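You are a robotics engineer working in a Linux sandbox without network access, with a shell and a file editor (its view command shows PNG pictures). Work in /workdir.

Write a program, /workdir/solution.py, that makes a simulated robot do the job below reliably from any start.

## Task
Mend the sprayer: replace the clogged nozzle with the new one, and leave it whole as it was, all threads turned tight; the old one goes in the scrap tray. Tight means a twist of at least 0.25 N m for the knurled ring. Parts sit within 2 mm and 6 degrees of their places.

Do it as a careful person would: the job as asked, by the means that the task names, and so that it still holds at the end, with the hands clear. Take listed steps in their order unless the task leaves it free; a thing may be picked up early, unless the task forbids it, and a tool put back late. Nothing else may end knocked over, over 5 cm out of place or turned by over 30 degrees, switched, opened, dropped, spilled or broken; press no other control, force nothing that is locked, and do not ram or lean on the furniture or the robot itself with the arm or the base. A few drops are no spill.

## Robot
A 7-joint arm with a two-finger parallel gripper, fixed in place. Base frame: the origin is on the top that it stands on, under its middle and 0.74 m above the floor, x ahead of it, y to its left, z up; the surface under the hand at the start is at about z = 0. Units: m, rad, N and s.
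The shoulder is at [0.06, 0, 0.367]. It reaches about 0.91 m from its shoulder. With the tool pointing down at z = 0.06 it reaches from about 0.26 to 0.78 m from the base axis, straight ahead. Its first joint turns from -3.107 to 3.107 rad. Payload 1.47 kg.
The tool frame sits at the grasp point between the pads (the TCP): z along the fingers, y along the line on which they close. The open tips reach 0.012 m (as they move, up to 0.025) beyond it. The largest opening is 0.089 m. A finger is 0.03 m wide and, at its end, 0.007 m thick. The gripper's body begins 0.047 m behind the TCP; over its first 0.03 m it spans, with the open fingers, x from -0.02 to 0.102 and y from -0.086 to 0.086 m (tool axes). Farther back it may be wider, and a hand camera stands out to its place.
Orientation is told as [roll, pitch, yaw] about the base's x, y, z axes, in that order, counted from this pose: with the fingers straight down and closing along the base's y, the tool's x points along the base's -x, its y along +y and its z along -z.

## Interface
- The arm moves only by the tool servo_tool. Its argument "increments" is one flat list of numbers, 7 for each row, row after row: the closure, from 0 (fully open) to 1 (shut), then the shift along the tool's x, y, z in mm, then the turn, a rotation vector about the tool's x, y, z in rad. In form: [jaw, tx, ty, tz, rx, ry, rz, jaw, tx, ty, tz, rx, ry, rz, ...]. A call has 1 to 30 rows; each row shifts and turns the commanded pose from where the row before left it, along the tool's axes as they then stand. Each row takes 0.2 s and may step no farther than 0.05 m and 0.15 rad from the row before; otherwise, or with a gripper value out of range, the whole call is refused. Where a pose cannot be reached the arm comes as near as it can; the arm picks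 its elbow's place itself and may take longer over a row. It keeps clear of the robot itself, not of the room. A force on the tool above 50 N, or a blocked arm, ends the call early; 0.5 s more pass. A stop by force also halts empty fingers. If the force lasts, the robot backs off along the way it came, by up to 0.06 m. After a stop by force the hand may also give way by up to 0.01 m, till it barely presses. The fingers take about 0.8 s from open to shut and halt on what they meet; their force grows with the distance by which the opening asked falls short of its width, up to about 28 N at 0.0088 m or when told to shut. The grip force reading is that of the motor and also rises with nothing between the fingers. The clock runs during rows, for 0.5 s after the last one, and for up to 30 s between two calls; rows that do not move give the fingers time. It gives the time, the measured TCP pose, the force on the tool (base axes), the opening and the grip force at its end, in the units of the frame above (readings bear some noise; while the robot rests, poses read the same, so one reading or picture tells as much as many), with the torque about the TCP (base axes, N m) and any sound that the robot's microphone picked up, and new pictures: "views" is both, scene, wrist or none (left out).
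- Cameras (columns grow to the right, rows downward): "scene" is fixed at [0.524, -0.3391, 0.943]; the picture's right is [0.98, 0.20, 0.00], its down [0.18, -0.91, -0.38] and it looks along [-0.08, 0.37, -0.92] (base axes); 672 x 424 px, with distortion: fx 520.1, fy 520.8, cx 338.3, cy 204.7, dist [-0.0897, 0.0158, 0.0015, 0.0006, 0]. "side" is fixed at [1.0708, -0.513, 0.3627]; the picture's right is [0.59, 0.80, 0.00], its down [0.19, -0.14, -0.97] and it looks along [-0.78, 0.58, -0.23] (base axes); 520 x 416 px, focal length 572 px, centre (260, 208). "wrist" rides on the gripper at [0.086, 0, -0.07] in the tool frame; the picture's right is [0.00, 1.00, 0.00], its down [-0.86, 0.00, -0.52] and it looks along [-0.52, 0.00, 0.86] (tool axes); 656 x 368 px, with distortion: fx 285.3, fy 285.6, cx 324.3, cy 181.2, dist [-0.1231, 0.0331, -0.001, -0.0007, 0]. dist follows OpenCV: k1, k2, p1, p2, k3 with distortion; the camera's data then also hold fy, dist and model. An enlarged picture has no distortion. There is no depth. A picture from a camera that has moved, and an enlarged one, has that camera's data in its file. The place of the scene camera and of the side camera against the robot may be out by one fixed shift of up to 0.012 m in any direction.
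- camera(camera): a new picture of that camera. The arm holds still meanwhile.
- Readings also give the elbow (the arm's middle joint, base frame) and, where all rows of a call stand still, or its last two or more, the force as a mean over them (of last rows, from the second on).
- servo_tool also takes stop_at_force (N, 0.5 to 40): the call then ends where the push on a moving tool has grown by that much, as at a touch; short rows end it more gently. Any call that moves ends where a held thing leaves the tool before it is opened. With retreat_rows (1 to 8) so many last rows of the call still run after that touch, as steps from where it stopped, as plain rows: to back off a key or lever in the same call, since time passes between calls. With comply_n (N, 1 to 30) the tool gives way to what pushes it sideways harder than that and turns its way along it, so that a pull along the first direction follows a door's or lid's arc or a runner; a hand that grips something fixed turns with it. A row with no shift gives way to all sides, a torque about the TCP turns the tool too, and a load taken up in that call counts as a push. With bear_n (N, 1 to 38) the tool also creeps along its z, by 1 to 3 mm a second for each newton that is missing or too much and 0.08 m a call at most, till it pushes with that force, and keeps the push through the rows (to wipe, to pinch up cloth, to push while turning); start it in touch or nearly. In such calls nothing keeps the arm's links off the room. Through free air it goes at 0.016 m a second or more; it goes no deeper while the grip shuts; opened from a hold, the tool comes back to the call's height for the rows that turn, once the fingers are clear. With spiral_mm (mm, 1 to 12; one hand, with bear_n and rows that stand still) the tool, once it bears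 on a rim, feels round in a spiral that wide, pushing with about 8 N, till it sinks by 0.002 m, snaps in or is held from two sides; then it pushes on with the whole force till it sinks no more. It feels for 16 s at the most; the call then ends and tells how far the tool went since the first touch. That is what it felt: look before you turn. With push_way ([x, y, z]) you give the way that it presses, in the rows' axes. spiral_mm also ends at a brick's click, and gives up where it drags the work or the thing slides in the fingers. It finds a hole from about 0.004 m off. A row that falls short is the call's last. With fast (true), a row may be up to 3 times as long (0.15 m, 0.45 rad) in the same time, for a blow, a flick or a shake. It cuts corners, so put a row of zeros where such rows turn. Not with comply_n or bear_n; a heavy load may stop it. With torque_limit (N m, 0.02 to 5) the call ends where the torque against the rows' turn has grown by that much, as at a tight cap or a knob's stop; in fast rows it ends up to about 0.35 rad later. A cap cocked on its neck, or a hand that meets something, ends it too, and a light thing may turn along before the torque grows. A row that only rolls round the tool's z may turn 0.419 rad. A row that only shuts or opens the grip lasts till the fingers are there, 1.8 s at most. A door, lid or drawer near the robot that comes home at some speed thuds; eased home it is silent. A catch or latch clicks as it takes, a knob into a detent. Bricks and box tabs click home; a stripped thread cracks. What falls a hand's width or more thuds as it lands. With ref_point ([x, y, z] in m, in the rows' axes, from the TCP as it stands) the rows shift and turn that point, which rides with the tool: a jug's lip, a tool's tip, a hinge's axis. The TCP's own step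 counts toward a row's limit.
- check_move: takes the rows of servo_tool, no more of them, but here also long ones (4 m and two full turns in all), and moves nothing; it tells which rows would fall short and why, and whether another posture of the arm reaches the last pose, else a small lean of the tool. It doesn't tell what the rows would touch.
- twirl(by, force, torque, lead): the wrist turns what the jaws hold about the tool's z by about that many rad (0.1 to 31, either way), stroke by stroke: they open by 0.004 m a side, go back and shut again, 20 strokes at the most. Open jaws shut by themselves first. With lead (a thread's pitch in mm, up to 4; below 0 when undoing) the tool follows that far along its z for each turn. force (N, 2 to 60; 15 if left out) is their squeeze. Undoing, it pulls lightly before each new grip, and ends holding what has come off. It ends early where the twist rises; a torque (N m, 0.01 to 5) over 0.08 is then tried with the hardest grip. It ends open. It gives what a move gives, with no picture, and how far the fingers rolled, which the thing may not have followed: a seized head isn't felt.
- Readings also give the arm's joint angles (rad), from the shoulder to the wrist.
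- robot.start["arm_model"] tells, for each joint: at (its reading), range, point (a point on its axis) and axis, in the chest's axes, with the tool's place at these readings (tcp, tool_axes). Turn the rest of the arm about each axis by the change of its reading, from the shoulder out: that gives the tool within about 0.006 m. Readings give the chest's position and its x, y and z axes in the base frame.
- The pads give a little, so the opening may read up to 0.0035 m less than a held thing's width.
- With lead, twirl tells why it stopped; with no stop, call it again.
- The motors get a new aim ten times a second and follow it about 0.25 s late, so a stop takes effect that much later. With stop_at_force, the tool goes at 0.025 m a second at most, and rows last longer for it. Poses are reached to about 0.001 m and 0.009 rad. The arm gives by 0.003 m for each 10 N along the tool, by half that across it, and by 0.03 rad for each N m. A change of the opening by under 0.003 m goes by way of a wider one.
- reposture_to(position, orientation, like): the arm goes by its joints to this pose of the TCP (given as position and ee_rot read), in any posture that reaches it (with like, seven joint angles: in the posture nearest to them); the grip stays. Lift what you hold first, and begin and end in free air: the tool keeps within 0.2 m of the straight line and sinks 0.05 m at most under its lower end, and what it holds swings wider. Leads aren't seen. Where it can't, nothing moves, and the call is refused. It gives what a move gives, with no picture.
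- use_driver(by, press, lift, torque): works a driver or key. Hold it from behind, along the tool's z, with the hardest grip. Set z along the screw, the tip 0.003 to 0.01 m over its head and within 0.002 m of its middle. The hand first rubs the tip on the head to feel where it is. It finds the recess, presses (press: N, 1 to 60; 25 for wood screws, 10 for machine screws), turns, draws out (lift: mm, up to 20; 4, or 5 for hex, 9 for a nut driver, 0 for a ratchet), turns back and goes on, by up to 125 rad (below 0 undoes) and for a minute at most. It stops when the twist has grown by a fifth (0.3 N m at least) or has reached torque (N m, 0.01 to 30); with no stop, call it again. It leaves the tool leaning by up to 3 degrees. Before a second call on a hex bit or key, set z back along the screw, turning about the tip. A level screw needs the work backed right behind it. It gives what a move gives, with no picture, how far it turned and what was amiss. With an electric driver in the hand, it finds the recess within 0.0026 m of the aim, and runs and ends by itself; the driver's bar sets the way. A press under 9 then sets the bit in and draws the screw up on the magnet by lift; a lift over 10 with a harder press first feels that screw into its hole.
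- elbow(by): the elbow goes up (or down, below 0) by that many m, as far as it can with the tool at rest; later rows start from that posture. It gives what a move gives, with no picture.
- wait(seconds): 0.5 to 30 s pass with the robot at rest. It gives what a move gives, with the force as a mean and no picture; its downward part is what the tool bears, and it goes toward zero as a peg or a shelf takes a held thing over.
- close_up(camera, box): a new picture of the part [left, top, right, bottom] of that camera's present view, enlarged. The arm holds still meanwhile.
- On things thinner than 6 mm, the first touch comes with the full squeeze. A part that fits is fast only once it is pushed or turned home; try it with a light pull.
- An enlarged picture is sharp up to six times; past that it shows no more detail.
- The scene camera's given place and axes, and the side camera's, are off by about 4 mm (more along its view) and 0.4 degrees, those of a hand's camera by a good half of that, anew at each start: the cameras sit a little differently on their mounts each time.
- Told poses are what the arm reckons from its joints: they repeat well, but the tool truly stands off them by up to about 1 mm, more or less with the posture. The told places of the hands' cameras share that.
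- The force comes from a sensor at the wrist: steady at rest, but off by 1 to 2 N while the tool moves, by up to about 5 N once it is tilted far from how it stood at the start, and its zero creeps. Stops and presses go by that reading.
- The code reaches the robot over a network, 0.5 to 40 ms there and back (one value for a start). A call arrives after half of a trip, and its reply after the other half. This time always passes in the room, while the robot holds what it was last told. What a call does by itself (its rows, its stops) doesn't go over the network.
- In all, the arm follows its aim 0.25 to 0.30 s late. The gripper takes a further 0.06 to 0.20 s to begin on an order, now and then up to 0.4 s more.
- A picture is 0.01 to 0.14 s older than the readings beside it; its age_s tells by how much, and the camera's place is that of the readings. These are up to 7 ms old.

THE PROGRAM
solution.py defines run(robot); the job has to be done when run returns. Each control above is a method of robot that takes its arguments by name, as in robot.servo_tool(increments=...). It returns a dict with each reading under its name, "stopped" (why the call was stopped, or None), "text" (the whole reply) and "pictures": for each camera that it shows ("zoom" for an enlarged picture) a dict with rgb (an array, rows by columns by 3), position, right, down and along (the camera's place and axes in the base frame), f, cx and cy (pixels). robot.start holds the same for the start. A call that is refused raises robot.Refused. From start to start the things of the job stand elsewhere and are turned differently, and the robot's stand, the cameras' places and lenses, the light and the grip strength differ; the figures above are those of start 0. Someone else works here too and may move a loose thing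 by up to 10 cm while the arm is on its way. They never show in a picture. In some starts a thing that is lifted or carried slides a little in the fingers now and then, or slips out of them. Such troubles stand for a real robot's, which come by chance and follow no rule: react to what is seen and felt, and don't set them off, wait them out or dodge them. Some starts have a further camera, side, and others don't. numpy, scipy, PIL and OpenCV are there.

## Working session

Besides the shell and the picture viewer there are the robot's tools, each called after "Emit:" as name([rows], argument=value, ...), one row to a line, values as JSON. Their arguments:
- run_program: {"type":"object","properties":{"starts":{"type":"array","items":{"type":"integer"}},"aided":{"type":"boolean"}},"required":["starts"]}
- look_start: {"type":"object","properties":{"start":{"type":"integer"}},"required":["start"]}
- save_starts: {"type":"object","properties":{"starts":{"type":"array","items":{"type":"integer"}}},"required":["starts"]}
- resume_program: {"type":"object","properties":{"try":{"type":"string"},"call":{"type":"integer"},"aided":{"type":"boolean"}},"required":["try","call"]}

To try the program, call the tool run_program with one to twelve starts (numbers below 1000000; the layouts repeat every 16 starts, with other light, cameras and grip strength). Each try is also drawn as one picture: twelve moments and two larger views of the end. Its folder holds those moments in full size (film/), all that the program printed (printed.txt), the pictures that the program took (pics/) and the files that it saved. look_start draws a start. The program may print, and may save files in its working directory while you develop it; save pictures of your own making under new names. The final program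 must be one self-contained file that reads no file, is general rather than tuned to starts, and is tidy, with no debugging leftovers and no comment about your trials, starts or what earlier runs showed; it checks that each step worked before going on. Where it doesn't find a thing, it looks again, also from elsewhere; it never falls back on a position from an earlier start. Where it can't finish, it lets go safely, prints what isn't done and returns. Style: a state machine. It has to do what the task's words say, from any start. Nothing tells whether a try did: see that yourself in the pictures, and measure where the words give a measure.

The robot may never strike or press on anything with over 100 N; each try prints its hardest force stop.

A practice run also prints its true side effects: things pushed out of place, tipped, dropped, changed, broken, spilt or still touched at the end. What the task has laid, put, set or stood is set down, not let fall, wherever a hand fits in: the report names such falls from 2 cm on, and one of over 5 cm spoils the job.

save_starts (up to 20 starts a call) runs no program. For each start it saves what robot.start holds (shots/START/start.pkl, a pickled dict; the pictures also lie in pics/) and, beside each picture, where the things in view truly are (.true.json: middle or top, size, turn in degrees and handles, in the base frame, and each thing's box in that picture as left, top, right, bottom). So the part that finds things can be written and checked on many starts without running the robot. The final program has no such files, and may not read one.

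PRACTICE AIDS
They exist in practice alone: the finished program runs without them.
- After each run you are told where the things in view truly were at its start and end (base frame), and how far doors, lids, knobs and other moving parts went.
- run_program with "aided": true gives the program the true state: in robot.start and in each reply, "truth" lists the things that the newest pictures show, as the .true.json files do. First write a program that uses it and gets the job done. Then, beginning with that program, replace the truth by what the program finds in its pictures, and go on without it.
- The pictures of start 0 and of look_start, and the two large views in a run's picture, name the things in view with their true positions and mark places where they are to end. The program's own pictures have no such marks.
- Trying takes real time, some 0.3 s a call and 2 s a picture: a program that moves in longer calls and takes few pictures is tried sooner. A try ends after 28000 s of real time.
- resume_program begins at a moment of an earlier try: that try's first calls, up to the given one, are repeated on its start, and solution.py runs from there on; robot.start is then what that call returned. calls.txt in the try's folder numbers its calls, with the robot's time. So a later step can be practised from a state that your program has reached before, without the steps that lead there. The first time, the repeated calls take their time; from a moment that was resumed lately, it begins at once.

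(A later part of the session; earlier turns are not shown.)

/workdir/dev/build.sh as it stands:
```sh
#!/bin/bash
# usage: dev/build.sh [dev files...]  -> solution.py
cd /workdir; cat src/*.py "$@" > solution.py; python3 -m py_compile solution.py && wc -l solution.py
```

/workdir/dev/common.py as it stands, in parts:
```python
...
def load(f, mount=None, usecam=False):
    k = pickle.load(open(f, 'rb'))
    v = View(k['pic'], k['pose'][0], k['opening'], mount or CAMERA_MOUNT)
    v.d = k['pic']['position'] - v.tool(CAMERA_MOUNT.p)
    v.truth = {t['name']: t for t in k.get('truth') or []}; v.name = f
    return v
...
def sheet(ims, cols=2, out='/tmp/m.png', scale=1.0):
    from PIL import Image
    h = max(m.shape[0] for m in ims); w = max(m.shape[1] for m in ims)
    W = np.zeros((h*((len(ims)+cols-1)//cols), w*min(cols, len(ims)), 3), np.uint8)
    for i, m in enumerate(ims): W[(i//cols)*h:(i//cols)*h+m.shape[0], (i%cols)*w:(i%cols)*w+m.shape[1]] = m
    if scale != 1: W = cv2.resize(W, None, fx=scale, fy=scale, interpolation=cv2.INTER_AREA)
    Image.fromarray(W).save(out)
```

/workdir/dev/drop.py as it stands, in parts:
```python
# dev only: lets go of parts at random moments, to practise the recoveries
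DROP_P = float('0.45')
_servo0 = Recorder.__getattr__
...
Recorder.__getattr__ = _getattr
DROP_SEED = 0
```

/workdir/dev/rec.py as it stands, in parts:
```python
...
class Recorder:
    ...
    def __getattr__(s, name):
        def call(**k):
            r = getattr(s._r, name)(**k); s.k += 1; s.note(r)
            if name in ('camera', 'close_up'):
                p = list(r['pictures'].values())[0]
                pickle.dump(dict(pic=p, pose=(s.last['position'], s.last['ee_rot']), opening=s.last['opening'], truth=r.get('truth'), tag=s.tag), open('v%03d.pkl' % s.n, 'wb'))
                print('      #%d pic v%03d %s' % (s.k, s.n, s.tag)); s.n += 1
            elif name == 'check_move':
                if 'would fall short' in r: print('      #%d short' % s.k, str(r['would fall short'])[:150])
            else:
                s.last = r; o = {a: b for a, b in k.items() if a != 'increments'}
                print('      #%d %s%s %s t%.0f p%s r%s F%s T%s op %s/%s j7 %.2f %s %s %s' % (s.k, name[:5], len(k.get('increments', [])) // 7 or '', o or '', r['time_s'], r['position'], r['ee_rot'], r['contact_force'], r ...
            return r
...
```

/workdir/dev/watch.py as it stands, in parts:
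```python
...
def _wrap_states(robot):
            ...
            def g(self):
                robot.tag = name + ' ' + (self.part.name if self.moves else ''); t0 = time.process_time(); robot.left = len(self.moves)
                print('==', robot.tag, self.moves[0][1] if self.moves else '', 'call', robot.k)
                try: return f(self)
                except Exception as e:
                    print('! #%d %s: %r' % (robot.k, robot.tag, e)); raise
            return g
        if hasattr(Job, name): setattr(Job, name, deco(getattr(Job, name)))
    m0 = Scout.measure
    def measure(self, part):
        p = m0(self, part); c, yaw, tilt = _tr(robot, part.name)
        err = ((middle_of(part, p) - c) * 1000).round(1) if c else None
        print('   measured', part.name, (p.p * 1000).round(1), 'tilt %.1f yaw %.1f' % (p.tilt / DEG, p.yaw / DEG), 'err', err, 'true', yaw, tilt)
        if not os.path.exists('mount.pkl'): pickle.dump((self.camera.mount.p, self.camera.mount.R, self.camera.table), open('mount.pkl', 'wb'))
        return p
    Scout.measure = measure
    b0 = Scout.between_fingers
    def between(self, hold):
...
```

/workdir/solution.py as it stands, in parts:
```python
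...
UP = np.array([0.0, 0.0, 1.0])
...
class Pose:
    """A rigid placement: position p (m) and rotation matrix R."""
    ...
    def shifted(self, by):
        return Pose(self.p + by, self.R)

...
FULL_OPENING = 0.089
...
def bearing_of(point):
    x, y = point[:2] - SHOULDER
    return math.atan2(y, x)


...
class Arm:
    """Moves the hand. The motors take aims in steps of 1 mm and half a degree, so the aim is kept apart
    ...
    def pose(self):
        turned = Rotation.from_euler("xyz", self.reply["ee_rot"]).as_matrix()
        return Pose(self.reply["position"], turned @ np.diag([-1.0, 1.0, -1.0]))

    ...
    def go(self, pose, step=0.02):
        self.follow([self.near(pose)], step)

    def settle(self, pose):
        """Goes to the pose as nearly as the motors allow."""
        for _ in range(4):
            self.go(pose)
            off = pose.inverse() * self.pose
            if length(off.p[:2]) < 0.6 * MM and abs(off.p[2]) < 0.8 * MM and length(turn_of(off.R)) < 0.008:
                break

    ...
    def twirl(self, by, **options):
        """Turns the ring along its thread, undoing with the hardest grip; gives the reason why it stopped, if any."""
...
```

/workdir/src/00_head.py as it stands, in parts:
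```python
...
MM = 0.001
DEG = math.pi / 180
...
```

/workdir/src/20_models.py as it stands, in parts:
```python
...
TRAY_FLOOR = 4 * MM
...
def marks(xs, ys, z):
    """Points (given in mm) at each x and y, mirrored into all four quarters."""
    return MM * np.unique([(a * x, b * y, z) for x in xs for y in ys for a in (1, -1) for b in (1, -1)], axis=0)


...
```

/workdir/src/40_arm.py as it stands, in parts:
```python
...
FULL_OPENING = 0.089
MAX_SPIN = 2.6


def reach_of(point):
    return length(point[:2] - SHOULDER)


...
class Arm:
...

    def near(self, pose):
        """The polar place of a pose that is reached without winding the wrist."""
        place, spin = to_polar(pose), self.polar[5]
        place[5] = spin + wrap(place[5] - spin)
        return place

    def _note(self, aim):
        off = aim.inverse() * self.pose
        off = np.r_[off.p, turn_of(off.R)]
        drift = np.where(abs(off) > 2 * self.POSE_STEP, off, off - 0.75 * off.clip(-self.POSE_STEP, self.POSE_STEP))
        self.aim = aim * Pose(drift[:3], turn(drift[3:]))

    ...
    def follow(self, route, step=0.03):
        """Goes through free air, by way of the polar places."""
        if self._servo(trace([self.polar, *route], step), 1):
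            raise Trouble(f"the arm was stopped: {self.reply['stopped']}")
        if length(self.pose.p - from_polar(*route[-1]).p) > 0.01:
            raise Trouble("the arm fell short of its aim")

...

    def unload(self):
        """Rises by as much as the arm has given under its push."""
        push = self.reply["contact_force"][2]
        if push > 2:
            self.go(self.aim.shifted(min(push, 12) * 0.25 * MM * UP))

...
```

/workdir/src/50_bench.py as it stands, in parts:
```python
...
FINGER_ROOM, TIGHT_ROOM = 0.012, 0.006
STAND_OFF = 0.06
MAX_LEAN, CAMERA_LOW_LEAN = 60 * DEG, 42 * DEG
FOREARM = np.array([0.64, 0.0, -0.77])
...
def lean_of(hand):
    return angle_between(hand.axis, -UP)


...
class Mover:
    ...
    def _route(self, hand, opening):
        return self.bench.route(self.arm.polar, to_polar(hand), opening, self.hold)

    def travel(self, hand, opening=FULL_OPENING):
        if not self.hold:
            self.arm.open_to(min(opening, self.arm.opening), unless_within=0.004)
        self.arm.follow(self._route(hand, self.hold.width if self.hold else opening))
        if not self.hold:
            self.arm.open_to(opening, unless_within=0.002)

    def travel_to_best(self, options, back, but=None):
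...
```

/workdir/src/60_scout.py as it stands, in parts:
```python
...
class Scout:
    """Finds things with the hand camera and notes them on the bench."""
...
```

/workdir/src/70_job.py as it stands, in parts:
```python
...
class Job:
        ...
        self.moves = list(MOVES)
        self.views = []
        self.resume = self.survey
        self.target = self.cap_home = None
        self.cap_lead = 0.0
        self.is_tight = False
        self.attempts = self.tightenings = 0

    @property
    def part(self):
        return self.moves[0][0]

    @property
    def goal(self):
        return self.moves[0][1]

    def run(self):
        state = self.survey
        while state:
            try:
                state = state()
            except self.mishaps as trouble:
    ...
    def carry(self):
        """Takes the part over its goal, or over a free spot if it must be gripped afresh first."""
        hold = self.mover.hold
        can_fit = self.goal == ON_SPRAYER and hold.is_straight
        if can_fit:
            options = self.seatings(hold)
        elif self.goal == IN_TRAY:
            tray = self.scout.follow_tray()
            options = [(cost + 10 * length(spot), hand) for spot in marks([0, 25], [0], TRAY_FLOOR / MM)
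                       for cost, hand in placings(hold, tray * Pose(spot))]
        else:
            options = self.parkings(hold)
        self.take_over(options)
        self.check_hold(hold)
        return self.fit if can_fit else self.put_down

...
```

Emit:
run_program(starts=[32,34,35,38,39,44], aided=true)

```text
start 32: the program ran to its end; ended at 776 s after 386 calls; force stops 0; side effects: none; picture: runs/024_start32/film.png
truly, at the start (base frame, m): new nozzle middle [0.487, -0.02, 0.021], turned -143.0 degrees; air cap middle [0.325, 0.025, 0.127], turned 0.0 degrees; knurled ring middle [0.325, 0.025, 0.106], turned 0.0 degrees; scrap tray top [0.605, -0.015, 0.004], turned 0.0 degrees; leaflet middle [0.365, 0.285, 0.133], turned -6.0 degrees
truly, at the end (base frame, m): new nozzle middle [0.325, 0.025, 0.107], turned -154.0 degrees; air cap middle [0.325, 0.025, 0.127], turned 3.0 degrees; knurled ring middle [0.325, 0.025, 0.106], turned -149.0 degrees; clogged nozzle middle [0.614, -0.02, 0.014], turned 160.0 degrees; scrap tray top [0.605, -0.015, 0.004], turned 0.0 degrees; scrap tray middle [0.605, -0.015, 0.014], turned 0.0 degrees; nozzle block middle [0.47, 0.08, 0.009], turned 0.0 degrees; leaflet middle [0.365, 0.285, 0.133], turned -6.0 degrees
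! #75 DROP lift air cap at [0.3248, 0.0252, 0.1656]
! #151 DROP lift clogged nozzle at [0.3254, 0.0249, 0.1716]
! #214 DROP fit new nozzle at [0.3245, 0.0251, 0.1869]
! #261 grip baffle ring: Trouble('the baffle ring has moved')
! #283 DROP fit baffle ring at [0.3248, 0.0247, 0.1866]
! end: moves left 0 tight True tightenings 1 pics 85

start 34: the program ran to its end; ended at 677 s after 348 calls; force stops 0; side effects: none; picture: runs/024_start34/film.png
truly, at the start (base frame, m): new nozzle middle [0.554, 0.141, 0.021], turned 135.0 degrees; air cap middle [0.425, 0.025, 0.127], turned 0.0 degrees; knurled ring middle [0.425, 0.025, 0.106], turned 0.0 degrees; scrap tray top [0.705, -0.015, 0.004], turned 0.0 degrees
truly, at the end (base frame, m): new nozzle middle [0.425, 0.025, 0.107], turned 121.0 degrees; air cap middle [0.425, 0.025, 0.127], turned -1.0 degrees; knurled ring middle [0.425, 0.025, 0.106], turned 85.0 degrees; clogged nozzle middle [0.705, -0.016, 0.025], turned -15.0 degrees; scrap tray top [0.705, -0.015, 0.004], turned 0.0 degrees; scrap tray middle [0.705, -0.015, 0.014], turned 0.0 degrees; nozzle block middle [0.57, 0.08, 0.009], turned 0.0 degrees; leaflet middle [0.499, 0.281, 0.133], turned -2.0 degrees
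! #47 carry knurled ring: Trouble('the knurled ring has slid in the fingers')
! #79 carry air cap: Trouble('the air cap has slid in the fingers')
! #257 DROP lift knurled ring at [0.4201, -0.12, 0.0579]
! end: moves left 0 tight True tightenings 1 pics 79

start 35: the program ran to its end; ended at 783 s after 405 calls; force stops 1, the hardest at 50 N; side effects: none; picture: runs/024_start35/film.png
truly, at the start (base frame, m): new nozzle middle [0.527, 0.251, 0.021], turned 156.0 degrees; air cap middle [0.375, 0.125, 0.127], turned 0.0 degrees; knurled ring middle [0.375, 0.125, 0.106], turned 0.0 degrees; scrap tray top [0.655, 0.085, 0.004], turned 0.0 degrees; leaflet middle [0.362, 0.4, 0.133], turned 2.0 degrees
truly, at the end (base frame, m): new nozzle middle [0.375, 0.125, 0.107], turned 156.0 degrees; air cap middle [0.375, 0.125, 0.127], turned 1.0 degrees; knurled ring middle [0.375, 0.125, 0.106], turned 73.0 degrees; clogged nozzle middle [0.659, 0.085, 0.014], turned -19.0 degrees; scrap tray top [0.659, 0.086, 0.004], turned -2.0 degrees; scrap tray middle [0.659, 0.086, 0.014], turned -2.0 degrees; nozzle block middle [0.52, 0.18, 0.009], turned 0.0 degrees
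! #133 DROP carry clogged nozzle at [0.5811, 0.1089, 0.2]
! #279 DROP carry knurled ring at [0.3839, 0.077, 0.1916]
! end: moves left 0 tight True tightenings 2 pics 89

start 38: the program ran to its end; ended at 700 s after 349 calls; force stops 0; side effects: none; picture: runs/024_start38/film.png
truly, at the start (base frame, m): new nozzle middle [0.407, 0.001, 0.021], turned 89.0 degrees; air cap middle [0.325, 0.075, 0.127], turned 0.0 degrees; knurled ring middle [0.325, 0.075, 0.106], turned 0.0 degrees; scrap tray top [0.605, 0.035, 0.004], turned 0.0 degrees; leaflet middle [0.427, 0.315, 0.133], turned -3.0 degrees; nozzle block middle [0.47, 0.13, 0.009], turned 0.0 degrees
truly, at the end (base frame, m): new nozzle middle [0.325, 0.075, 0.107], turned 104.0 degrees; air cap middle [0.326, 0.075, 0.127], turned -1.0 degrees; knurled ring middle [0.325, 0.075, 0.106], turned 158.0 degrees; clogged nozzle middle [0.605, 0.035, 0.025], turned 120.0 degrees; scrap tray top [0.605, 0.035, 0.004], turned 0.0 degrees; scrap tray middle [0.605, 0.035, 0.014], turned 0.0 degrees; nozzle block middle [0.47, 0.13, 0.009], turned 0.0 degrees; leaflet middle [0.427, 0.315, 0.133], turned -3.0 degrees
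! #48 DROP carry knurled ring at [0.3321, -0.0229, 0.1983]
! end: moves left 0 tight True tightenings 1 pics 77

start 39: the program ran to its end; ended at 784 s after 407 calls; force stops 0; side effects: none; picture: runs/024_start39/film.png
truly, at the start (base frame, m): new nozzle middle [0.453, 0.048, 0.021], turned 133.0 degrees; air cap middle [0.325, 0.125, 0.127], turned 0.0 degrees; knurled ring middle [0.325, 0.125, 0.106], turned 0.0 degrees; clogged nozzle middle [0.325, 0.125, 0.107], turned 0.0 degrees; scrap tray top [0.605, 0.085, 0.004], turned 0.0 degrees; nozzle block middle [0.47, 0.18, 0.009], turned 0.0 degrees; scrap tray middle [0.605, 0.085, 0.014], turned 0.0 degrees
truly, at the end (base frame, m): new nozzle middle [0.325, 0.125, 0.107], turned 149.0 degrees; air cap middle [0.325, 0.124, 0.127], turned 179.0 degrees; knurled ring middle [0.325, 0.125, 0.106], turned 71.0 degrees; clogged nozzle middle [0.601, 0.085, 0.014], turned 166.0 degrees; scrap tray top [0.605, 0.085, 0.004], turned 0.0 degrees; scrap tray middle [0.605, 0.085, 0.014], turned 0.0 degrees; nozzle block middle [0.47, 0.18, 0.009], turned 0.0 degrees; leaflet middle [0.387, 0.441, 0.133], turned -7.0 degrees
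! #76 DROP lift air cap at [0.3245, 0.1234, 0.1893]
! #152 DROP carry clogged nozzle at [0.4255, 0.1268, 0.2]
! #235 DROP lift baffle ring at [0.4402, -0.0603, 0.0836]
! #290 DROP fit air cap at [0.3241, 0.1241, 0.2003]
! #342 DROP carry knurled ring at [0.3009, 0.2594, 0.1924]
! end: moves left 0 tight True tightenings 1 pics 86

start 44: the program ran to its end; ended at 705 s after 361 calls; force stops 0; side effects: none; picture: runs/024_start44/film.png
truly, at the start (base frame, m): new nozzle middle [0.541, 0.004, 0.021], turned 146.0 degrees; air cap middle [0.475, 0.125, 0.127], turned 0.0 degrees; knurled ring middle [0.475, 0.125, 0.106], turned 0.0 degrees; scrap tray top [0.755, 0.085, 0.004], turned 0.0 degrees; leaflet middle [0.42, 0.361, 0.133], turned 2.0 degrees; nozzle block middle [0.62, 0.18, 0.009], turned 0.0 degrees
truly, at the end (base frame, m): new nozzle middle [0.475, 0.125, 0.107], turned 161.0 degrees; air cap middle [0.475, 0.125, 0.127], turned 0.0 degrees; knurled ring middle [0.475, 0.125, 0.106], turned -77.0 degrees; clogged nozzle middle [0.744, 0.087, 0.014], turned 46.0 degrees; scrap tray top [0.755, 0.085, 0.004], turned 0.0 degrees; scrap tray middle [0.755, 0.085, 0.014], turned 0.0 degrees; nozzle block middle [0.62, 0.18, 0.009], turned 0.0 degrees; leaflet middle [0.42, 0.361, 0.133], turned 2.0 degrees
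! #131 DROP carry clogged nozzle at [0.6128, 0.1036, 0.1997]
! #240 not seen between fingers
! #240 grip air cap: Trouble('the air cap has moved')
! #267 DROP carry air cap at [0.3497, 0.0622, 0.1759]
! end: moves left 0 tight True tightenings 1 pics 82
```

```bash
cd /workdir/runs/024_start35; grep -nE 'above 50|50 N|force on|blocked' log.txt | cut -c1-300; n=$(grep -n 'DROP carry clogged' log.txt | cut -d: -f1); sed -n "$((n+1)),$((n+48))p" log.txt | cut -c1-210 | grep -v recognise
```

```text
60:      #49 servo18 {'stop_at_force': 2.5} t202 p[0.3803, -0.0201, 0.0354] r[-0.005, 0.004, -2.01] F[0.3, -0.3, -0.5] T0.01 op 0.0439/27.7 j7 -1.04  stopped in row 11: the force on the tool changed by as much as was asked; the commanded pose now lies on the row's line, as far along as the tool got 
98:      #77 servo18 {'stop_at_force': 2.5} t240 p[0.4796, 0.0001, 0.0312] r[0.0, -0.002, 1.77] F[0.3, 0.3, 0.3] T0.0 op 0.0241/27.8 j7 1.60  stopped in row 12: the force on the tool changed by as much as was asked; the commanded pose now lies on the row's line, as far along as the tool got 
138:      #107 servo18 {'stop_at_force': 2.5} t280 p[0.3807, 0.2404, 0.0264] r[0.0, -0.005, 2.534] F[0.4, 0.1, -0.2] T0.01 op 0.0296/27.7 j7 0.49  stopped in row 13: the force on the tool changed by as much as was asked; the commanded pose now lies on the row's line, as far along as the tool got 
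214:      #163 servo18 {'stop_at_force': 2.5} t359 p[0.6616, 0.0901, 0.0369] r[0.003, -0.009, -1.861] F[0.7, 0.0, -0.3] T0.01 op 0.0218/27.8 j7 -1.52  stopped in row 12: the force on the tool changed by as much as was asked; the commanded pose now lies on the row's line, as far along as the tool got
253:      #192 servo10 {'stop_at_force': 4} t397 p[0.3751, 0.1253, 0.142] r[-0.002, 0.003, -2.095] F[0.3, -0.2, -0.5] T0.0 op 0.0139/28.2 j7 -0.51  stopped in row 5: the force on the tool changed by as much as was asked; the commanded pose now lies on the row's line, as far along as the tool got 
294:      #223 servo14 {'stop_at_force': 4} t440 p[0.375, 0.1246, 0.1308] r[0.001, -0.004, 2.884] F[0.8, 0.1, 0.3] T0.0 op 0.0296/27.6 j7 0.62  stopped in row 14: the force on the tool changed by as much as was asked; the commanded pose now lies on the row's line, as far along as the tool got 
333:      #252 servo9 {'stop_at_force': 4} t479 p[0.3747, 0.1248, 0.1451] r[0.0, 0.0, 2.613] F[0.2, 0.3, 0.2] T0.0 op 0.0248/27.9 j7 0.74  stopped in row 9: the force on the tool changed by as much as was asked; the commanded pose now lies on the row's line, as far along as the tool got 
413:      #313 servo9 {'stop_at_force': 4} t566 p[0.375, 0.1262, 0.1373] r[0.003, 0.002, -1.564] F[0.9, -0.1, -0.1] T0.0 op 0.0449/28.0 j7 -1.60  stopped in row 6: the force on the tool changed by as much as was asked; the commanded pose now lies on the row's line, as far along as the tool got 
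447:      #339 servo9 {'stop_at_force': 4} t604 p[0.3752, 0.1247, 0.13] r[-0.002, -0.005, -1.305] F[3.2, 0.9, -3.3] T0.01 op 0.0439/26.8 j7 -1.63  stopped in row 9: the force on the tool changed by as much as was asked; the commanded pose now lies on the row's line, as far along as the tool got 
468:      #356 twirl {'by': 31, 'force': 20, 'lead': 1.5, 'torque': 0.4} t694 p[0.3753, 0.1253, 0.1259] r[-0.002, 0.011, -2.429] F[-0.1, -0.6, 1.0] T-0.02 op 0.0439/27.7 j7 -0.50 0.524 the force on the tool passed its limit at 50 N (the readings are from after the stop); the commanded pose is now th
! #133 carry clogged nozzle: Trouble('the part slipped out of the fingers')
Trouble: the part slipped out of the fingers.
== recover clogged nozzle put in the scrap tray call 133
      #134 servo3  t316 p[0.5811, 0.109, 0.2] r[0.004, -0.002, -2.354] F[0.4, -0.1, -0.1] T0.0 op 0.0119/0.0 j7 -0.83   
== look clogged nozzle put in the scrap tray call 134
      #136 servo5  t317 p[0.5811, 0.1081, 0.1335] r[0.0, 0.0, -2.316] F[0.5, 0.0, -0.6] T0.0 op 0.0119/0.1 j7 -0.93   
      #137 servo3  t319 p[0.5811, 0.1081, 0.1335] r[0.0, 0.002, -2.316] F[0.3, 0.0, -0.4] T0.0 op 0.0598/0.1 j7 -0.93   
      #138 pic v034 look clogged nozzle
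      #139 servo14  t323 p[0.5519, 0.1028, 0.3196] r[-0.001, 0.398, -2.939] F[0.3, -0.5, 1.0] T0.04 op 0.0598/0.1 j7 0.16   
      #140 servo3  t324 p[0.5519, 0.1029, 0.3196] r[-0.001, 0.398, -2.939] F[0.4, -0.6, 1.0] T0.04 op 0.0887/0.0 j7 0.16   
      #141 pic v035 look clogged nozzle
      #143 servo3  t326 p[0.5519, 0.1026, 0.3201] r[-0.001, 0.398, -2.939] F[0.3, -0.5, 1.0] T0.03 op 0.0598/0.0 j7 0.17   
      #144 servo13  t329 p[0.4579, 0.0627, 0.1065] r[0.002, 0.0, -2.983] F[0.5, 0.0, -0.2] T0.0 op 0.0598/0.1 j7 -0.33   
      #145 pic v036 look clogged nozzle
      #147 servo13  t333 p[0.4536, 0.058, 0.0964] r[0.0, -0.002, -1.747] F[0.7, -0.1, -0.5] T0.0 op 0.0598/0.1 j7 -1.53   
      #148 pic v037 look clogged nozzle
   measured clogged nozzle [465.6  74.   15.9] tilt 103.9 yaw 50.0 err [-0.2  0.   0.8] true -37.0 104
== grip clogged nozzle put in the scrap tray call 148
      #150 servo3  t335 p[0.4537, 0.0579, 0.0965] r[0.002, -0.002, -1.747] F[0.6, 0.0, -0.5] T0.0 op 0.034/0.1 j7 -1.53   
      #151 servo6  t337 p[0.4725, 0.0504, 0.0894] r[-0.255, 0.004, -2.182] F[0.6, 0.4, -0.9] T0.03 op 0.034/0.1 j7 -1.37   
      #152 servo17 {'stop_at_force': 6} t341 p[0.4603, 0.0591, 0.032] r[-0.255, 0.002, -2.182] F[0.5, 0.5, -1.0] T0.03 op 0.034/0.1 j7 -1.50   
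      #153 servo2  t342 p[0.4603, 0.0592, 0.0321] r[-0.255, 0.002, -2.18] F[0.6, 0.5, -1.1] T0.03 op 0.034/0.1 j7 -1.50   
      #154 pic v038 grip clogged nozzle
   in hand: expected [-5.3  0.1 22. ] seen off [ 0.5  0.4 -0.8] [0.  0.1 0.1] true off [0.1 0.4 0.7]
      #155 servo3  t344 p[0.4603, 0.0592, 0.0321] r[-0.255, 0.002, -2.18] F[0.4, 0.4, -0.9] T0.03 op 0.0218/28.0 j7 -1.50   
== lift clogged nozzle put in the scrap tray call 155
      #156 servo16 {'stop_at_force': 12} t347 p[0.4607, 0.059, 0.0923] r[-0.255, 0.004, -2.18] F[0.8, 0.5, -1.5] T0.04 op 0.0218/28.2 j7 -1.38   
== carry clogged nozzle put in the scrap tray call 156
      #157 servo12  t350 p[0.6565, 0.0858, 0.2003] r[0.0, 0.004, -1.8] F[0.2, -0.1, -0.5] T0.0 op 0.0218/27.4 j7 -1.49   
      #158 pic v039 carry clogged nozzle
      #160 servo6  t353 p[0.6614, 0.0901, 0.0965] r[0.002, -0.009, -1.861] F[0.6, -0.1, -0.6] T0.0 op 0.0218/27.7 j7 -1.47   
      #161 pic v040 carry clogged nozzle
   in hand: expected [-5.3 -0.  22. ] seen off [ 0.6 -0.  -0.7] [-0.   0.1 -0.2] true off [0.2 0.1 1.6]
== put_down clogged nozzle put in the scrap tray call 161
      #162 servo14 {'stop_at_force': 5} t356 p[0.6614, 0.0899, 0.0483] r[0.002, -0.009, -1.861] F[0.3, -0.1, -0.7] T0.0 op 0.0218/27.6 j7 -1.51   
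      #163 servo18 {'stop_at_force': 2.5} t359 p[0.6616, 0.0901, 0.0369] r[0.003, -0.009, -1.861] F[0.7, 0.0, -0.3] T0.01 op 0.0218/27.8 j7 -1.52  stopped in row 12: the force on the tool changed by as much as 
      #164 servo3  t361 p[0.6616, 0.0902, 0.0369] r[0.003, -0.009, -1.861] F[0.4, -0.1, -0.5] T-0.01 op 0.0337/0.1 j7 -1.52   
      #165 servo4  t362 p[0.6613, 0.0904, 0.0972] r[0.003, -0.009, -1.861] F[0.0, -0.4, -0.3] T0.0 op 0.0337/0.0 j7 -1.50   
== look clogged nozzle put in the scrap tray call 165
      #167 servo3  t363 p[0.6597, 0.0845, 0.1] r[-0.002, 0.002, -1.746] F[0.4, -0.3, -0.3] T0.0 op 0.0337/0.0 j7 -1.63   
      #168 servo3  t365 p[0.6597, 0.0845, 0.1] r[-0.002, 0.002, -1.746] F[0.2, -0.2, -0.4] T0.01 op 0.0595/0.1 j7 -1.63   
      #169 pic v041 look clogged nozzle
```

```bash
cd /workdir/runs/024_start35; n=$(grep -n 'DROP carry knurled' log.txt | cut -d: -f1); sed -n "$n,\$p" log.txt | grep -vE 'recognise|pic v' | grep -E '==|measured|in hand|twirl|stop|bear|^!' | sed -E 's/stopped in row ([0-9]+).*/STOP\1/' | cut -c1-330
```

```text
! #279 DROP carry knurled ring at [0.3839, 0.077, 0.1916]
! #279 carry knurled ring: Trouble('the part slipped out of the fingers')
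== recover knurled ring fitted call 279
== look knurled ring fitted call 281
   measured knurled ring [ 380.9 -101.2    0.3] tilt 0.0 yaw 0.0 err [-0.1  0.8 -0.2] true -116.0 0
== grip knurled ring fitted call 295
      #299 servo16 {'stop_at_force': 6} t546 p[0.3804, -0.1011, 0.0345] r[0.002, 0.0, -2.093] F[0.5, 0.2, -0.3] T0.0 op 0.0568/0.0 j7 -0.62   
   in hand: expected [-0.7 -0.3 18.7] seen off [ 0.7 -0.3 -0.9] [0.  0.1 0. ] true off [-0.7  0.5 -0.2]
== lift knurled ring fitted call 305
      #306 servo16 {'stop_at_force': 12} t556 p[0.3807, -0.1013, 0.0944] r[-0.005, -0.002, -2.098] F[0.6, 0.0, -1.2] T-0.01 op 0.0449/27.8 j7 -0.99   
== carry knurled ring fitted call 306
   in hand: expected [-0.7  0.  18.7] seen off [ 0.7 -0.1 -0.9] [-0.3 -0.  -0. ] true off [ 1.4  0.4 -0.3]
== fit knurled ring fitted call 309
      #310 servo13 {'stop_at_force': 5} t563 p[0.3744, 0.1257, 0.1452] r[0.003, 0.002, -1.564] F[0.5, 0.1, -1.1] T0.0 op 0.0449/27.4 j7 -1.60   
      #313 servo9 {'stop_at_force': 4} t566 p[0.375, 0.1262, 0.1373] r[0.003, 0.002, -1.564] F[0.9, -0.1, -0.1] T0.0 op 0.0449/28.0 j7 -1.60  STOP6
      #314 servo12 {'bear_n': 6, 'comply_n': 1} t569 p[0.3759, 0.1253, 0.1365] r[0.003, -0.001, -1.567] F[-0.9, -0.4, 7.0] T-0.01 op 0.0449/28.2 j7 -1.59   
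== look knurled ring fitted call 317
   measured knurled ring [375.7 121.4 101.3] tilt 7.9 yaw 30.0 err [ 0.2 -0.5 -0.3] true -84.0 8
== grip knurled ring fitted call 324
      #328 servo17 {'stop_at_force': 6} t588 p[0.3745, 0.1263, 0.1345] r[-0.005, -0.141, -1.306] F[0.3, -0.4, 0.2] T-0.02 op 0.0561/0.0 j7 -1.67   
   in hand: expected [ 0.2 -0.1 19. ] seen off [ 0.3  0.3 -1.6] [-0.1 -0.1  0. ] true off [ 0.5 -0.  -0.4]
== lift knurled ring fitted call 332
      #333 servo16 {'stop_at_force': 12} t596 p[0.3743, 0.1271, 0.1963] r[-0.005, -0.134, -1.305] F[0.3, 0.0, -1.4] T-0.01 op 0.0445/28.2 j7 -1.73   
== carry knurled ring fitted call 333
   in hand: expected [ 0.2  0.  19. ] seen off [ 0.5 -0.1 -1.9] [ 0.5 -0.2 -0. ] true off [ 0.5  0.1 -0.9]
== fit knurled ring fitted call 336
      #337 servo13 {'stop_at_force': 5} t600 p[0.3748, 0.1251, 0.1447] r[-0.001, -0.007, -1.304] F[0.9, 0.4, -1.4] T0.0 op 0.0445/27.5 j7 -1.72   
      #339 servo9 {'stop_at_force': 4} t604 p[0.3752, 0.1247, 0.13] r[-0.002, -0.005, -1.305] F[3.2, 0.9, -3.3] T0.01 op 0.0439/26.8 j7 -1.63  STOP9
== look knurled ring fitted call 341
   measured knurled ring [375.2 124.5  96.4] tilt 0.0 yaw 30.2 err [ 0.2 -0.5 -0.1] true -85.0 0
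== tighten   call 348
      #352 servo17 {'stop_at_force': 6} t618 p[0.3751, 0.1253, 0.1304] r[0.003, 0.0, -2.352] F[0.2, 0.0, -0.1] T0.0 op 0.0568/0.0 j7 -0.94   
   in hand: expected [-0.5  0.5 18.5] seen off [-0.1  0.1 -0.8] [-0.1 -0.  -0. ] true off [ 0.2 -0.4 -0.1]
      #355 twirl {'by': 31, 'force': 20, 'lead': 1.5, 'torque': 0.4} t690 p[0.3765, 0.126, 0.1252] r[-0.003, 0.005, -1.887] F[0.7, 0.2, -0.3] T-0.01 op 0.0666/0.2 j7 -1.02 15.254  
      #356 twirl {'by': 31, 'force': 20, 'lead': 1.5, 'torque': 0.4} t694 p[0.3753, 0.1253, 0.1259] r[-0.002, 0.011, -2.429] F[-0.1, -0.6, 1.0] T-0.02 op 0.0439/27.7 j7 -0.50 0.524 the force on the tool passed its limit at 50 N (the readings are from after the stop); the commanded pose is now the measured one 
== check_top   call 358
   measured knurled ring [374.6 125.8  92.5] tilt 0.0 yaw 30.2 err [-0.4  0.8  0. ] true 75.0 0
   measured air cap [374.4 126.  114.2] tilt 0.0 yaw 1.5 err [-0.6  1.   0.3] true 1.0 0
== tighten   call 370
      #374 servo16 {'stop_at_force': 6} t712 p[0.3744, 0.1243, 0.1266] r[-0.003, -0.002, -2.356] F[0.9, 0.3, -0.3] T-0.01 op 0.0568/0.1 j7 -0.58   
   in hand: expected [ 0.  -1.4 19.5] seen off [-0.2  0.8 -0.8] [ 0.   0.1 -0. ] true off [-0.3  0.9  0. ]
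      #380 twirl {'by': 31, 'force': 20, 'lead': 1.5, 'torque': 0.4} t757 p[0.3756, 0.1253, 0.1268] r[-0.004, -0.004, -2.47] F[0.7, 0.1, -0.2] T0.0 op 0.0666/0.0 j7 -0.43 6.144 the twist at the wrist rose to the torque asked for 
== check_top   call 382
   measured knurled ring [374.6 125.7  91.1] tilt 0.0 yaw 30.2 err [-0.4  0.7  0.6] true 73.0 0
   measured air cap [374.3 125.9 113.7] tilt 0.0 yaw 0.6 err [-0.7  0.9 -0.1] true 1.0 0
== check_scrap   call 394
   measured clogged nozzle [664.7 106.   18.7] tilt 103.6 yaw 24.1 err [ 0.1  1.3 -0.3] true -19.0 104
== finish   call 404
! end: moves left 0 tight True tightenings 2 pics 89
```

```bash
cd /workdir; python3 - <<'E'
import re,glob,numpy as np
for f in sorted(glob.glob('runs/019_*/log.txt')+glob.glob('runs/024_*/log.txt')):
    prev=None; out=[]
    for l in open(f):
        m=re.search(r'#\d+ (servo|twirl).*? p\[([^\]]*)\] r\[([^\]]*)\] F\[([^\]]*)\]',l)
        if not m: continue
        p=np.array(eval(m[2]))*1000
        if m[1]=='twirl': out.append('%s%s'%('-' if "'by': -" in l else '+',(p-prev)[:2].round(1)))
        else: prev=p
    print(f[5:16],' '.join(out))
E
sed -n '/#352 /,/#358 /p' runs/024_start35/log.txt | grep -E 'servo|twirl' | cut -c1-200; sed -n 350,358p runs/024_start35/calls.txt
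cat > dev/e15.py <<'E'

@logged
def run(robot):
    r = robot.start
    print('!', r['position'], r['joint angles'], r['opening'])
    r = robot.twirl(by=31, force=20, lead=1.5, torque=0.4)
    print('!', r['text'][:900].replace('\n', ' | '))
E
cat src/*.py dev/rec.py dev/e15.py | sed 's/l\[:90\]/l[:900]/; s/\[-900:\]/[-1500:]/' > solution.py
```

```text
019_start12 -[-0.8 -0.2] -[-0.7 -0.7] +[ 0.  -0.1] +[-0.4  0. ]
019_start14 -[0.4 0.2] -[-0.3  0.4] +[-0.2  0.1] +[-0.5 -0.3] -[ 0.2 -0.6] +[0.7 0.2] -[-0.4  0.1] +[0.5 0. ] -[0.3 0. ] +[0.4 0. ]
019_start16 -[-0.6  0.1] -[-1.   0.3] +[-0.8  0.2] +[-0.7  0.1]
019_start20 -[0.2 0.7] -[-0.5  0.3] +[-0.4  0.6] +[-0.2  0.5]
019_start26 -[-0.5 -0.1] -[-0.7 -0.3] +[0. 0.] +[0.3 0.2]
019_start6/ -[0.1 0. ] -[0.2 0.2] +[0.2 0.3] +[-0.2  0.2]
019_start7/ -[0.2 0.1] -[-1.  -0.7] +[0. 0.] +[0.8 0.4]
019_start8/ -[ 0.2 -0.3] -[0.1 0.1] -[-0.6  0.2] +[-0.4  0.3] +[0.3 0.7]
024_start32 -[-0.1  0.1] -[-0.2  0.1] -[-0.3  0.6] +[0.  0.5] +[0.9 0.1]
024_start34 -[0.4 0.1] -[-0.3 -0.6] +[-0.3  0.1] +[0.1 0.1]
024_start35 -[ 0.3 -0.1] -[-0.9  0.1] +[1.4 0.7] +[0.2 0. ] +[0.  0.5]
024_start38 -[-0.7  0.2] -[-0.1  0.8] +[-0.5 -0.2] +[ 0.5 -0.1]
024_start39 -[ 0.2 -0.2] -[0. 0.] -[-0.4 -1. ] +[-0.8  0.5] +[0.1 0.6]
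024_start44 -[-0.3  0.2] -[-0.8 -0.3] +[0.2 0.4] +[0.3 0.3]
      #352 servo17 {'stop_at_force': 6} t618 p[0.3751, 0.1253, 0.1304] r[0.003, 0.0, -2.352] F[0.2, 0.0, -0.1] T0.0 op 0.0568/0.0 j7 -0.94   
      #353 servo2  t619 p[0.3751, 0.1253, 0.1304] r[0.003, 0.0, -2.352] F[0.3, -0.2, -0.1] T0.01 op 0.0568/0.0 j7 -0.94   
      #355 twirl {'by': 31, 'force': 20, 'lead': 1.5, 'torque': 0.4} t690 p[0.3765, 0.126, 0.1252] r[-0.003, 0.005, -1.887] F[0.7, 0.2, -0.3] T-0.01 op 0.0666/0.2 j7 -1.02 15.254  
      #356 twirl {'by': 31, 'force': 20, 'lead': 1.5, 'torque': 0.4} t694 p[0.3753, 0.1253, 0.1259] r[-0.002, 0.011, -2.429] F[-0.1, -0.6, 1.0] T-0.02 op 0.0439/27.7 j7 -0.50 0.524 the force on the to
      #357 servo3  t695 p[0.3753, 0.1252, 0.1258] r[-0.002, 0.011, -2.429] F[0.9, 0.1, -0.1] T-0.01 op 0.0595/0.0 j7 -0.50   
      #358 servo4  t697 p[0.3749, 0.1249, 0.1856] r[-0.004, 0.012, -2.428] F[0.7, 0.3, -0.3] T-0.01 op 0.0595/0.1 j7 0.04   
350 613.2 s servo_tool
351 614.4 s servo_tool
352 618.4 s servo_tool
353 619.3 s servo_tool
354 619.3 s close_up
355 690.0 s twirl
356 694.1 s twirl
357 695.4 s servo_tool
358 697.0 s servo_tool
```

Emit:
resume_program(try="024_start35", call=355, aided=true)

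```text
start 35: the program ran to its end; ended at 709 s after 1 calls; force stops 1, the hardest at 50 N; side effects: gun ring is still touched; picture: runs/025_start35/film.png
truly, at the start (base frame, m): new nozzle middle [0.527, 0.251, 0.021], turned 156.0 degrees; air cap middle [0.375, 0.125, 0.127], turned 0.0 degrees; knurled ring middle [0.375, 0.125, 0.106], turned 0.0 degrees; scrap tray top [0.655, 0.085, 0.004], turned 0.0 degrees; leaflet middle [0.362, 0.4, 0.133], turned 2.0 degrees
truly, at the end (base frame, m): new nozzle middle [0.375, 0.125, 0.107], turned 156.0 degrees; air cap middle [0.375, 0.125, 0.127], turned 1.0 degrees; knurled ring middle [0.375, 0.125, 0.107], turned 161.0 degrees; clogged nozzle middle [0.659, 0.085, 0.014], turned -19.0 degrees; scrap tray top [0.659, 0.086, 0.004], turned -2.0 degrees; nozzle block middle [0.52, 0.18, 0.009], turned 0.0 degrees; leaflet middle [0.362, 0.4, 0.133], turned 2.0 degrees; scrap tray middle [0.659, 0.086, 0.014], turned -2.0 degrees
! [0.3766, 0.1258, 0.1253] [-1.595, -0.075, 2.005, 2.716, 0.19, 0.401, -1.019] 0.0666
! time_s: 709.4 | position: [0.3751, 0.1242, 0.1247] | ee_rot: [-0.007, -0.005, 2.219] | contact_force: [3.5, 0.0, -0.4] | wrist_torque: [-0.01, -0.15, 0.04] | opening: 0.0439 | finger_force: 28.5 | joint angles: [-1.286, -0.232, 1.759, 2.7, 0.56, 0.452, 0.888] | elbow: [0.0881, 0.088, 0.6498] | chest position: [0.0, -0.0, 0.3669] | chest axes: [[1.0, 0.0, -0.0001], [0.0, 1.0, 0.0], [0.0001, 0.0, 1.0]] | stops so far: 1, the hardest at 50 N | stopped: the force on the tool passed its limit at 50 N (the readings are from after the stop); the commanded pose is now the measured one | fingers rolled: 5.288 | strokes: 3
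```

```bash
cd /workdir; python3 - <<'E'
import pickle
s=pickle.load(open('shots/0/start.pkl','rb')) if __import__('os').path.exists('shots/0/start.pkl') else None
if s: 
    for j in s['arm_model']['joints'] if 'joints' in s['arm_model'] else s['arm_model'].items(): print(j)
E
sed -i "s/op %s\/%s j7 %.2f %s %s %s'/op %s\/%s j%s %s %s %s'/; s/r\['joint angles'\]\[6\], r.get('fingers/[round(j, 1) for j in r['joint angles']], r.get('fingers/" dev/rec.py
cat > dev/e15.py <<'E'

@logged
def run(robot):
    arm = Arm(robot); arm.jaw = 1 - arm.opening / FULL_OPENING
    J = lambda t: print('!', t, arm.reply['position'], np.round(arm.reply['joint angles'], 2), arm.reply['stopped'] or '')
    J('start')
    at = Pose([0.3748, 0.1255, 0.1266], arm.pose.R)
    arm.go(at.shifted(0.1 * UP)); J('up')
    t0 = arm.reply['time_s']
    arm.reply = robot.elbow(by=0.05); J('elbow')
    j = list(arm.reply['joint angles']); like = [bearing_of(at.p), 0, 0, j[3], 0, j[5], j[6]]
    arm.reply = robot.reposture_to(position=arm.reply['position'], orientation=arm.reply['ee_rot'], like=like); J('reposture %.1f' % (arm.reply['time_s'] - t0))
    print('!', arm.reply['text'][-300:].replace('\n', ' | '))
    arm.aim = arm.pose
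    arm.settle(at); J('down')
    for k in range(3):
        arm.twirl(-4); J('undo')
    for k in range(3):
        arm.twirl(6, torque=0.4); J('twirl')
E
cat src/*.py dev/rec.py dev/e15.py | sed 's/l\[:90\]/l[:400]/; s/\[-900:\]/[-2000:]/' > solution.py
```

```text
('at', [-0.82013, -0.2145, 0.16109, 2.14675, 0.03665, 1.2069, 2.46598])
('range', [[-3.05433, 3.05433], [-2.02458, 2.05949], [-3.05433, 3.05433], [-0.05236, 3.15905], [-3.05433, 3.05433], [-1.65806, 3.10669], [-3.05433, 3.05433]])
('point', [[0.06, 0.0, 0.0], [0.06, 0.0, 0.0], [0.0175, 0.0456, 0.2863], [0.0582, 0.0143, 0.2974], [0.3312, -0.2009, 0.2478], [0.3312, -0.2009, 0.2478], [0.3905, -0.2485, 0.1508]])
('axis', [[0.0, 0.0, 1.0], [0.7313, 0.6821, 0.0], [-0.1452, 0.1556, 0.9771], [0.615, 0.7878, -0.0341], [0.7291, -0.5845, -0.356], [0.6256, 0.7802, 0.0001], [0.0, 0.0001, -1.0]])
('slides', [False, False, False, False, False, False, False])
('tcp', [0.3905, -0.2484, 0.001])
('tool_axes', [[-1.0, 0.0003, 0.0], [0.0003, 1.0, 0.0001], [0.0, 0.0001, -1.0]])
```

Emit:
resume_program(try="024_start35", call=355, aided=true)

```text
start 35: the program ran to its end; ended at 858 s after 13 calls; force stops 0; side effects: none; picture: runs/026_start35/film.png
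truly, at the start (base frame, m): new nozzle middle [0.527, 0.251, 0.021], turned 156.0 degrees; air cap middle [0.375, 0.125, 0.127], turned 0.0 degrees; knurled ring middle [0.375, 0.125, 0.106], turned 0.0 degrees; scrap tray top [0.655, 0.085, 0.004], turned 0.0 degrees; leaflet middle [0.362, 0.4, 0.133], turned 2.0 degrees
truly, at the end (base frame, m): new nozzle middle [0.375, 0.125, 0.107], turned 156.0 degrees; air cap middle [0.375, 0.125, 0.127], turned 1.0 degrees; knurled ring middle [0.375, 0.125, 0.107], turned 120.0 degrees; clogged nozzle middle [0.659, 0.085, 0.014], turned -19.0 degrees; scrap tray top [0.659, 0.086, 0.004], turned -2.0 degrees; nozzle block middle [0.52, 0.18, 0.009], turned 0.0 degrees; leaflet middle [0.362, 0.4, 0.133], turned 2.0 degrees; scrap tray middle [0.659, 0.086, 0.014], turned -2.0 degrees
! start [0.3766, 0.1258, 0.1253] [-1.6  -0.08  2.    2.72  0.19  0.4  -1.02]
! up [0.3746, 0.1248, 0.2268] [-1.85  0.47  2.21  2.63 -0.48  0.86 -0.51]
! elbow [0.3745, 0.1254, 0.2266] [-2.19  0.34  2.56  2.65 -0.25  0.8  -0.69]
! reposture 5.4 [0.3743, 0.1255, 0.2265] [ 0.39 -0.29 -0.01  2.66  0.    0.78 -0.88]
! 7] | contact_force: [0.5, -0.1, -0.5] | wrist_torque: [0.03, 0.07, 0.0] | opening: 0.0666 | finger_force: 0.1 | joint angles: [0.389, -0.29, -0.012, 2.655, 0.005, 0.775, -0.881] | elbow: [0.0291, -0.0129, 0.6629] | chest position: [0.0, -0.0, 0.3669] | chest axes: [[1.0, 0.0, 0.0], [0.0, 1.0, 0.0], [0.0, 0.0, 1.0]]
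! down [0.3755, 0.1251, 0.1267] [ 0.39  0.02 -0.01  2.72  0.02  0.4  -0.89]
! undo [0.3748, 0.1252, 0.1276] [ 0.32  0.02  0.06  2.72  0.    0.41 -1.73]
! undo [0.3749, 0.1251, 0.1285] [ 0.26  0.01  0.11  2.72 -0.01  0.41 -2.55]
! undo [0.3752, 0.1254, 0.129] [ 0.25  0.01  0.13  2.72 -0.02  0.41 -0.25]
! twirl [0.3745, 0.1245, 0.1276] [0.26 0.02 0.11 2.72 0.   0.41 2.58]
! twirl [0.3748, 0.1248, 0.1258] [0.25 0.02 0.13 2.73 0.01 0.39 2.3 ]
! twirl [0.3747, 0.125, 0.1244] [0.24 0.03 0.14 2.73 0.   0.38 2.02]
```

```bash
cd /workdir; python3 - <<'E'
p='src/40_arm.py'; s=open(p).read()
s=s.replace('''MAX_SPIN = 2.6
''','''MAX_SPIN, MAX_TWIST = 2.6, 0.6
''')
s=s.replace('''    def near(self, pose):''','''    @property
    def is_twisted(self):
        """With the upper arm turned about its own axis, small moves of the hand take wide swings of the joints."""
        return abs(self.reply["joint angles"][2]) > MAX_TWIST

    def near(self, pose):''')
s=s.replace('''    def unload(self):''','''    def untwist(self):
        """Takes the plain posture for the present pose, if the arm can; the hand strays meanwhile."""
        joints, place = self.reply["joint angles"], self.polar
        plain = [place[1], 0, 0, joints[3], 0, joints[5], -place[5]]
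        with contextlib.suppress(self.robot.Refused):
            self.reply = self.robot.reposture_to(position=self.reply["position"], orientation=self.reply["ee_rot"],
                                                 like=[float(angle) for angle in plain])
        self._note(self.aim)

    def unload(self):''')
open(p,'w').write(s)
p='src/50_bench.py'; s=open(p).read()
s=s.replace('''STAND_OFF = 0.06
''','''STAND_OFF, HIGH_UP = 0.06, 0.38
''')
s=s.replace('''        self.arm.follow(self._route(hand, self.hold.width if self.hold else opening))
''','''        self.arm.follow(self._route(hand, self.hold.width if self.hold else opening))
        if self.arm.is_twisted and lean_of(hand) < 10 * DEG and reach_of(hand.p) < 0.5:
            self._untwist()
''')
s=s.replace('''    def travel(self, hand, opening=FULL_OPENING):''','''    def _untwist(self):
        place = self.arm.polar
        self.arm.follow([np.r_[place[:2], HIGH_UP, place[3:]]])
        self.arm.untwist()
        self.arm.follow([place])

    def travel(self, hand, opening=FULL_OPENING):''')
open(p,'w').write(s)
p='src/70_job.py'; s=open(p).read()
s=s.replace("marks([0, 25], [0], TRAY_FLOOR / MM)","marks([0, 25, 45], [0], TRAY_FLOOR / MM)")
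open(p,'w').write(s)
p='dev/watch.py'; s=open(p).read()
s=s.replace("    m0 = Scout.measure\n","""    u0 = Arm.untwist
    def untwist(self):
        j = self.reply['joint angles']; u0(self); print('! #%d untwist j3 %.1f -> %.1f' % (robot.k, j[2], self.reply['joint angles'][2]))
    Arm.untwist = untwist
    m0 = Scout.measure
""")
open(p,'w').write(s)
E
grep -A8 '^== look air cap' runs/019_start6/log.txt | grep pic | cut -c1-60
cat > /tmp/a.py <<'E'
import sys,re; sys.path.insert(0,'dev')
from common import *
ims=[]
ns=[int(m) for m in re.findall(r'pic v(\d+) look air cap',open('runs/019_start6/log.txt').read())]
for n in ns[:6]:
    v=load('runs/019_start6/v%03d.pkl'%n); h,w=v.rgb.shape[:2]
    ims.append(cv2.resize((255*(v.rgb/255)**0.7).astype(np.uint8)[h//2-110:h//2+110,w//2-110:w//2+110],None,fx=1.6,fy=1.6,interpolation=cv2.INTER_CUBIC))
sheet(ims,3)
E
python3 /tmp/a.py; sed -i 's/DROP_SEED = 0/DROP_SEED = 1/' dev/drop.py; dev/build.sh dev/rec.py dev/drop.py dev/watch.py
```

```text
      #61 pic v019 look air cap
      #64 pic v020 look air cap
      #83 pic v023 look air cap
      #86 pic v024 look air cap
      #206 pic v050 look air cap
      #209 pic v051 look air cap
      #229 pic v054 look air cap
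      #232 pic v055 look air cap
1716 solution.py
```

View /tmp/m.png

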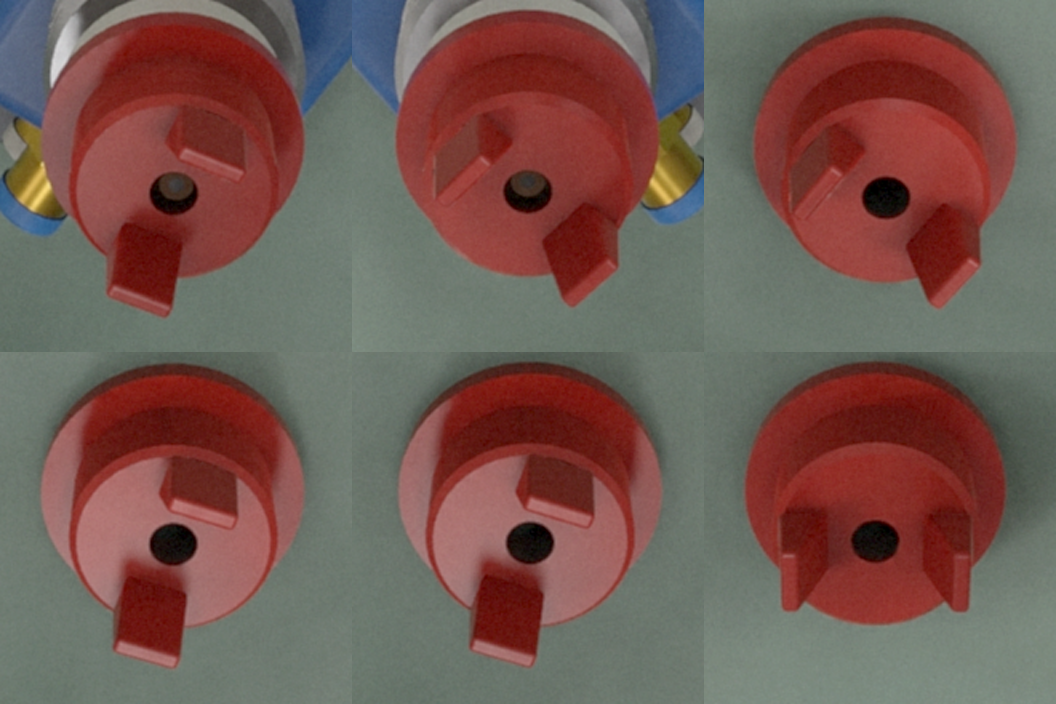

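```bash
cd /workdir; sed -i "s/DROP_P = float('0.45')/DROP_P = 0.75/" dev/drop.py
dev/build.sh dev/rec.py dev/drop.py dev/watch.py
```

```text
1716 solution.py
```

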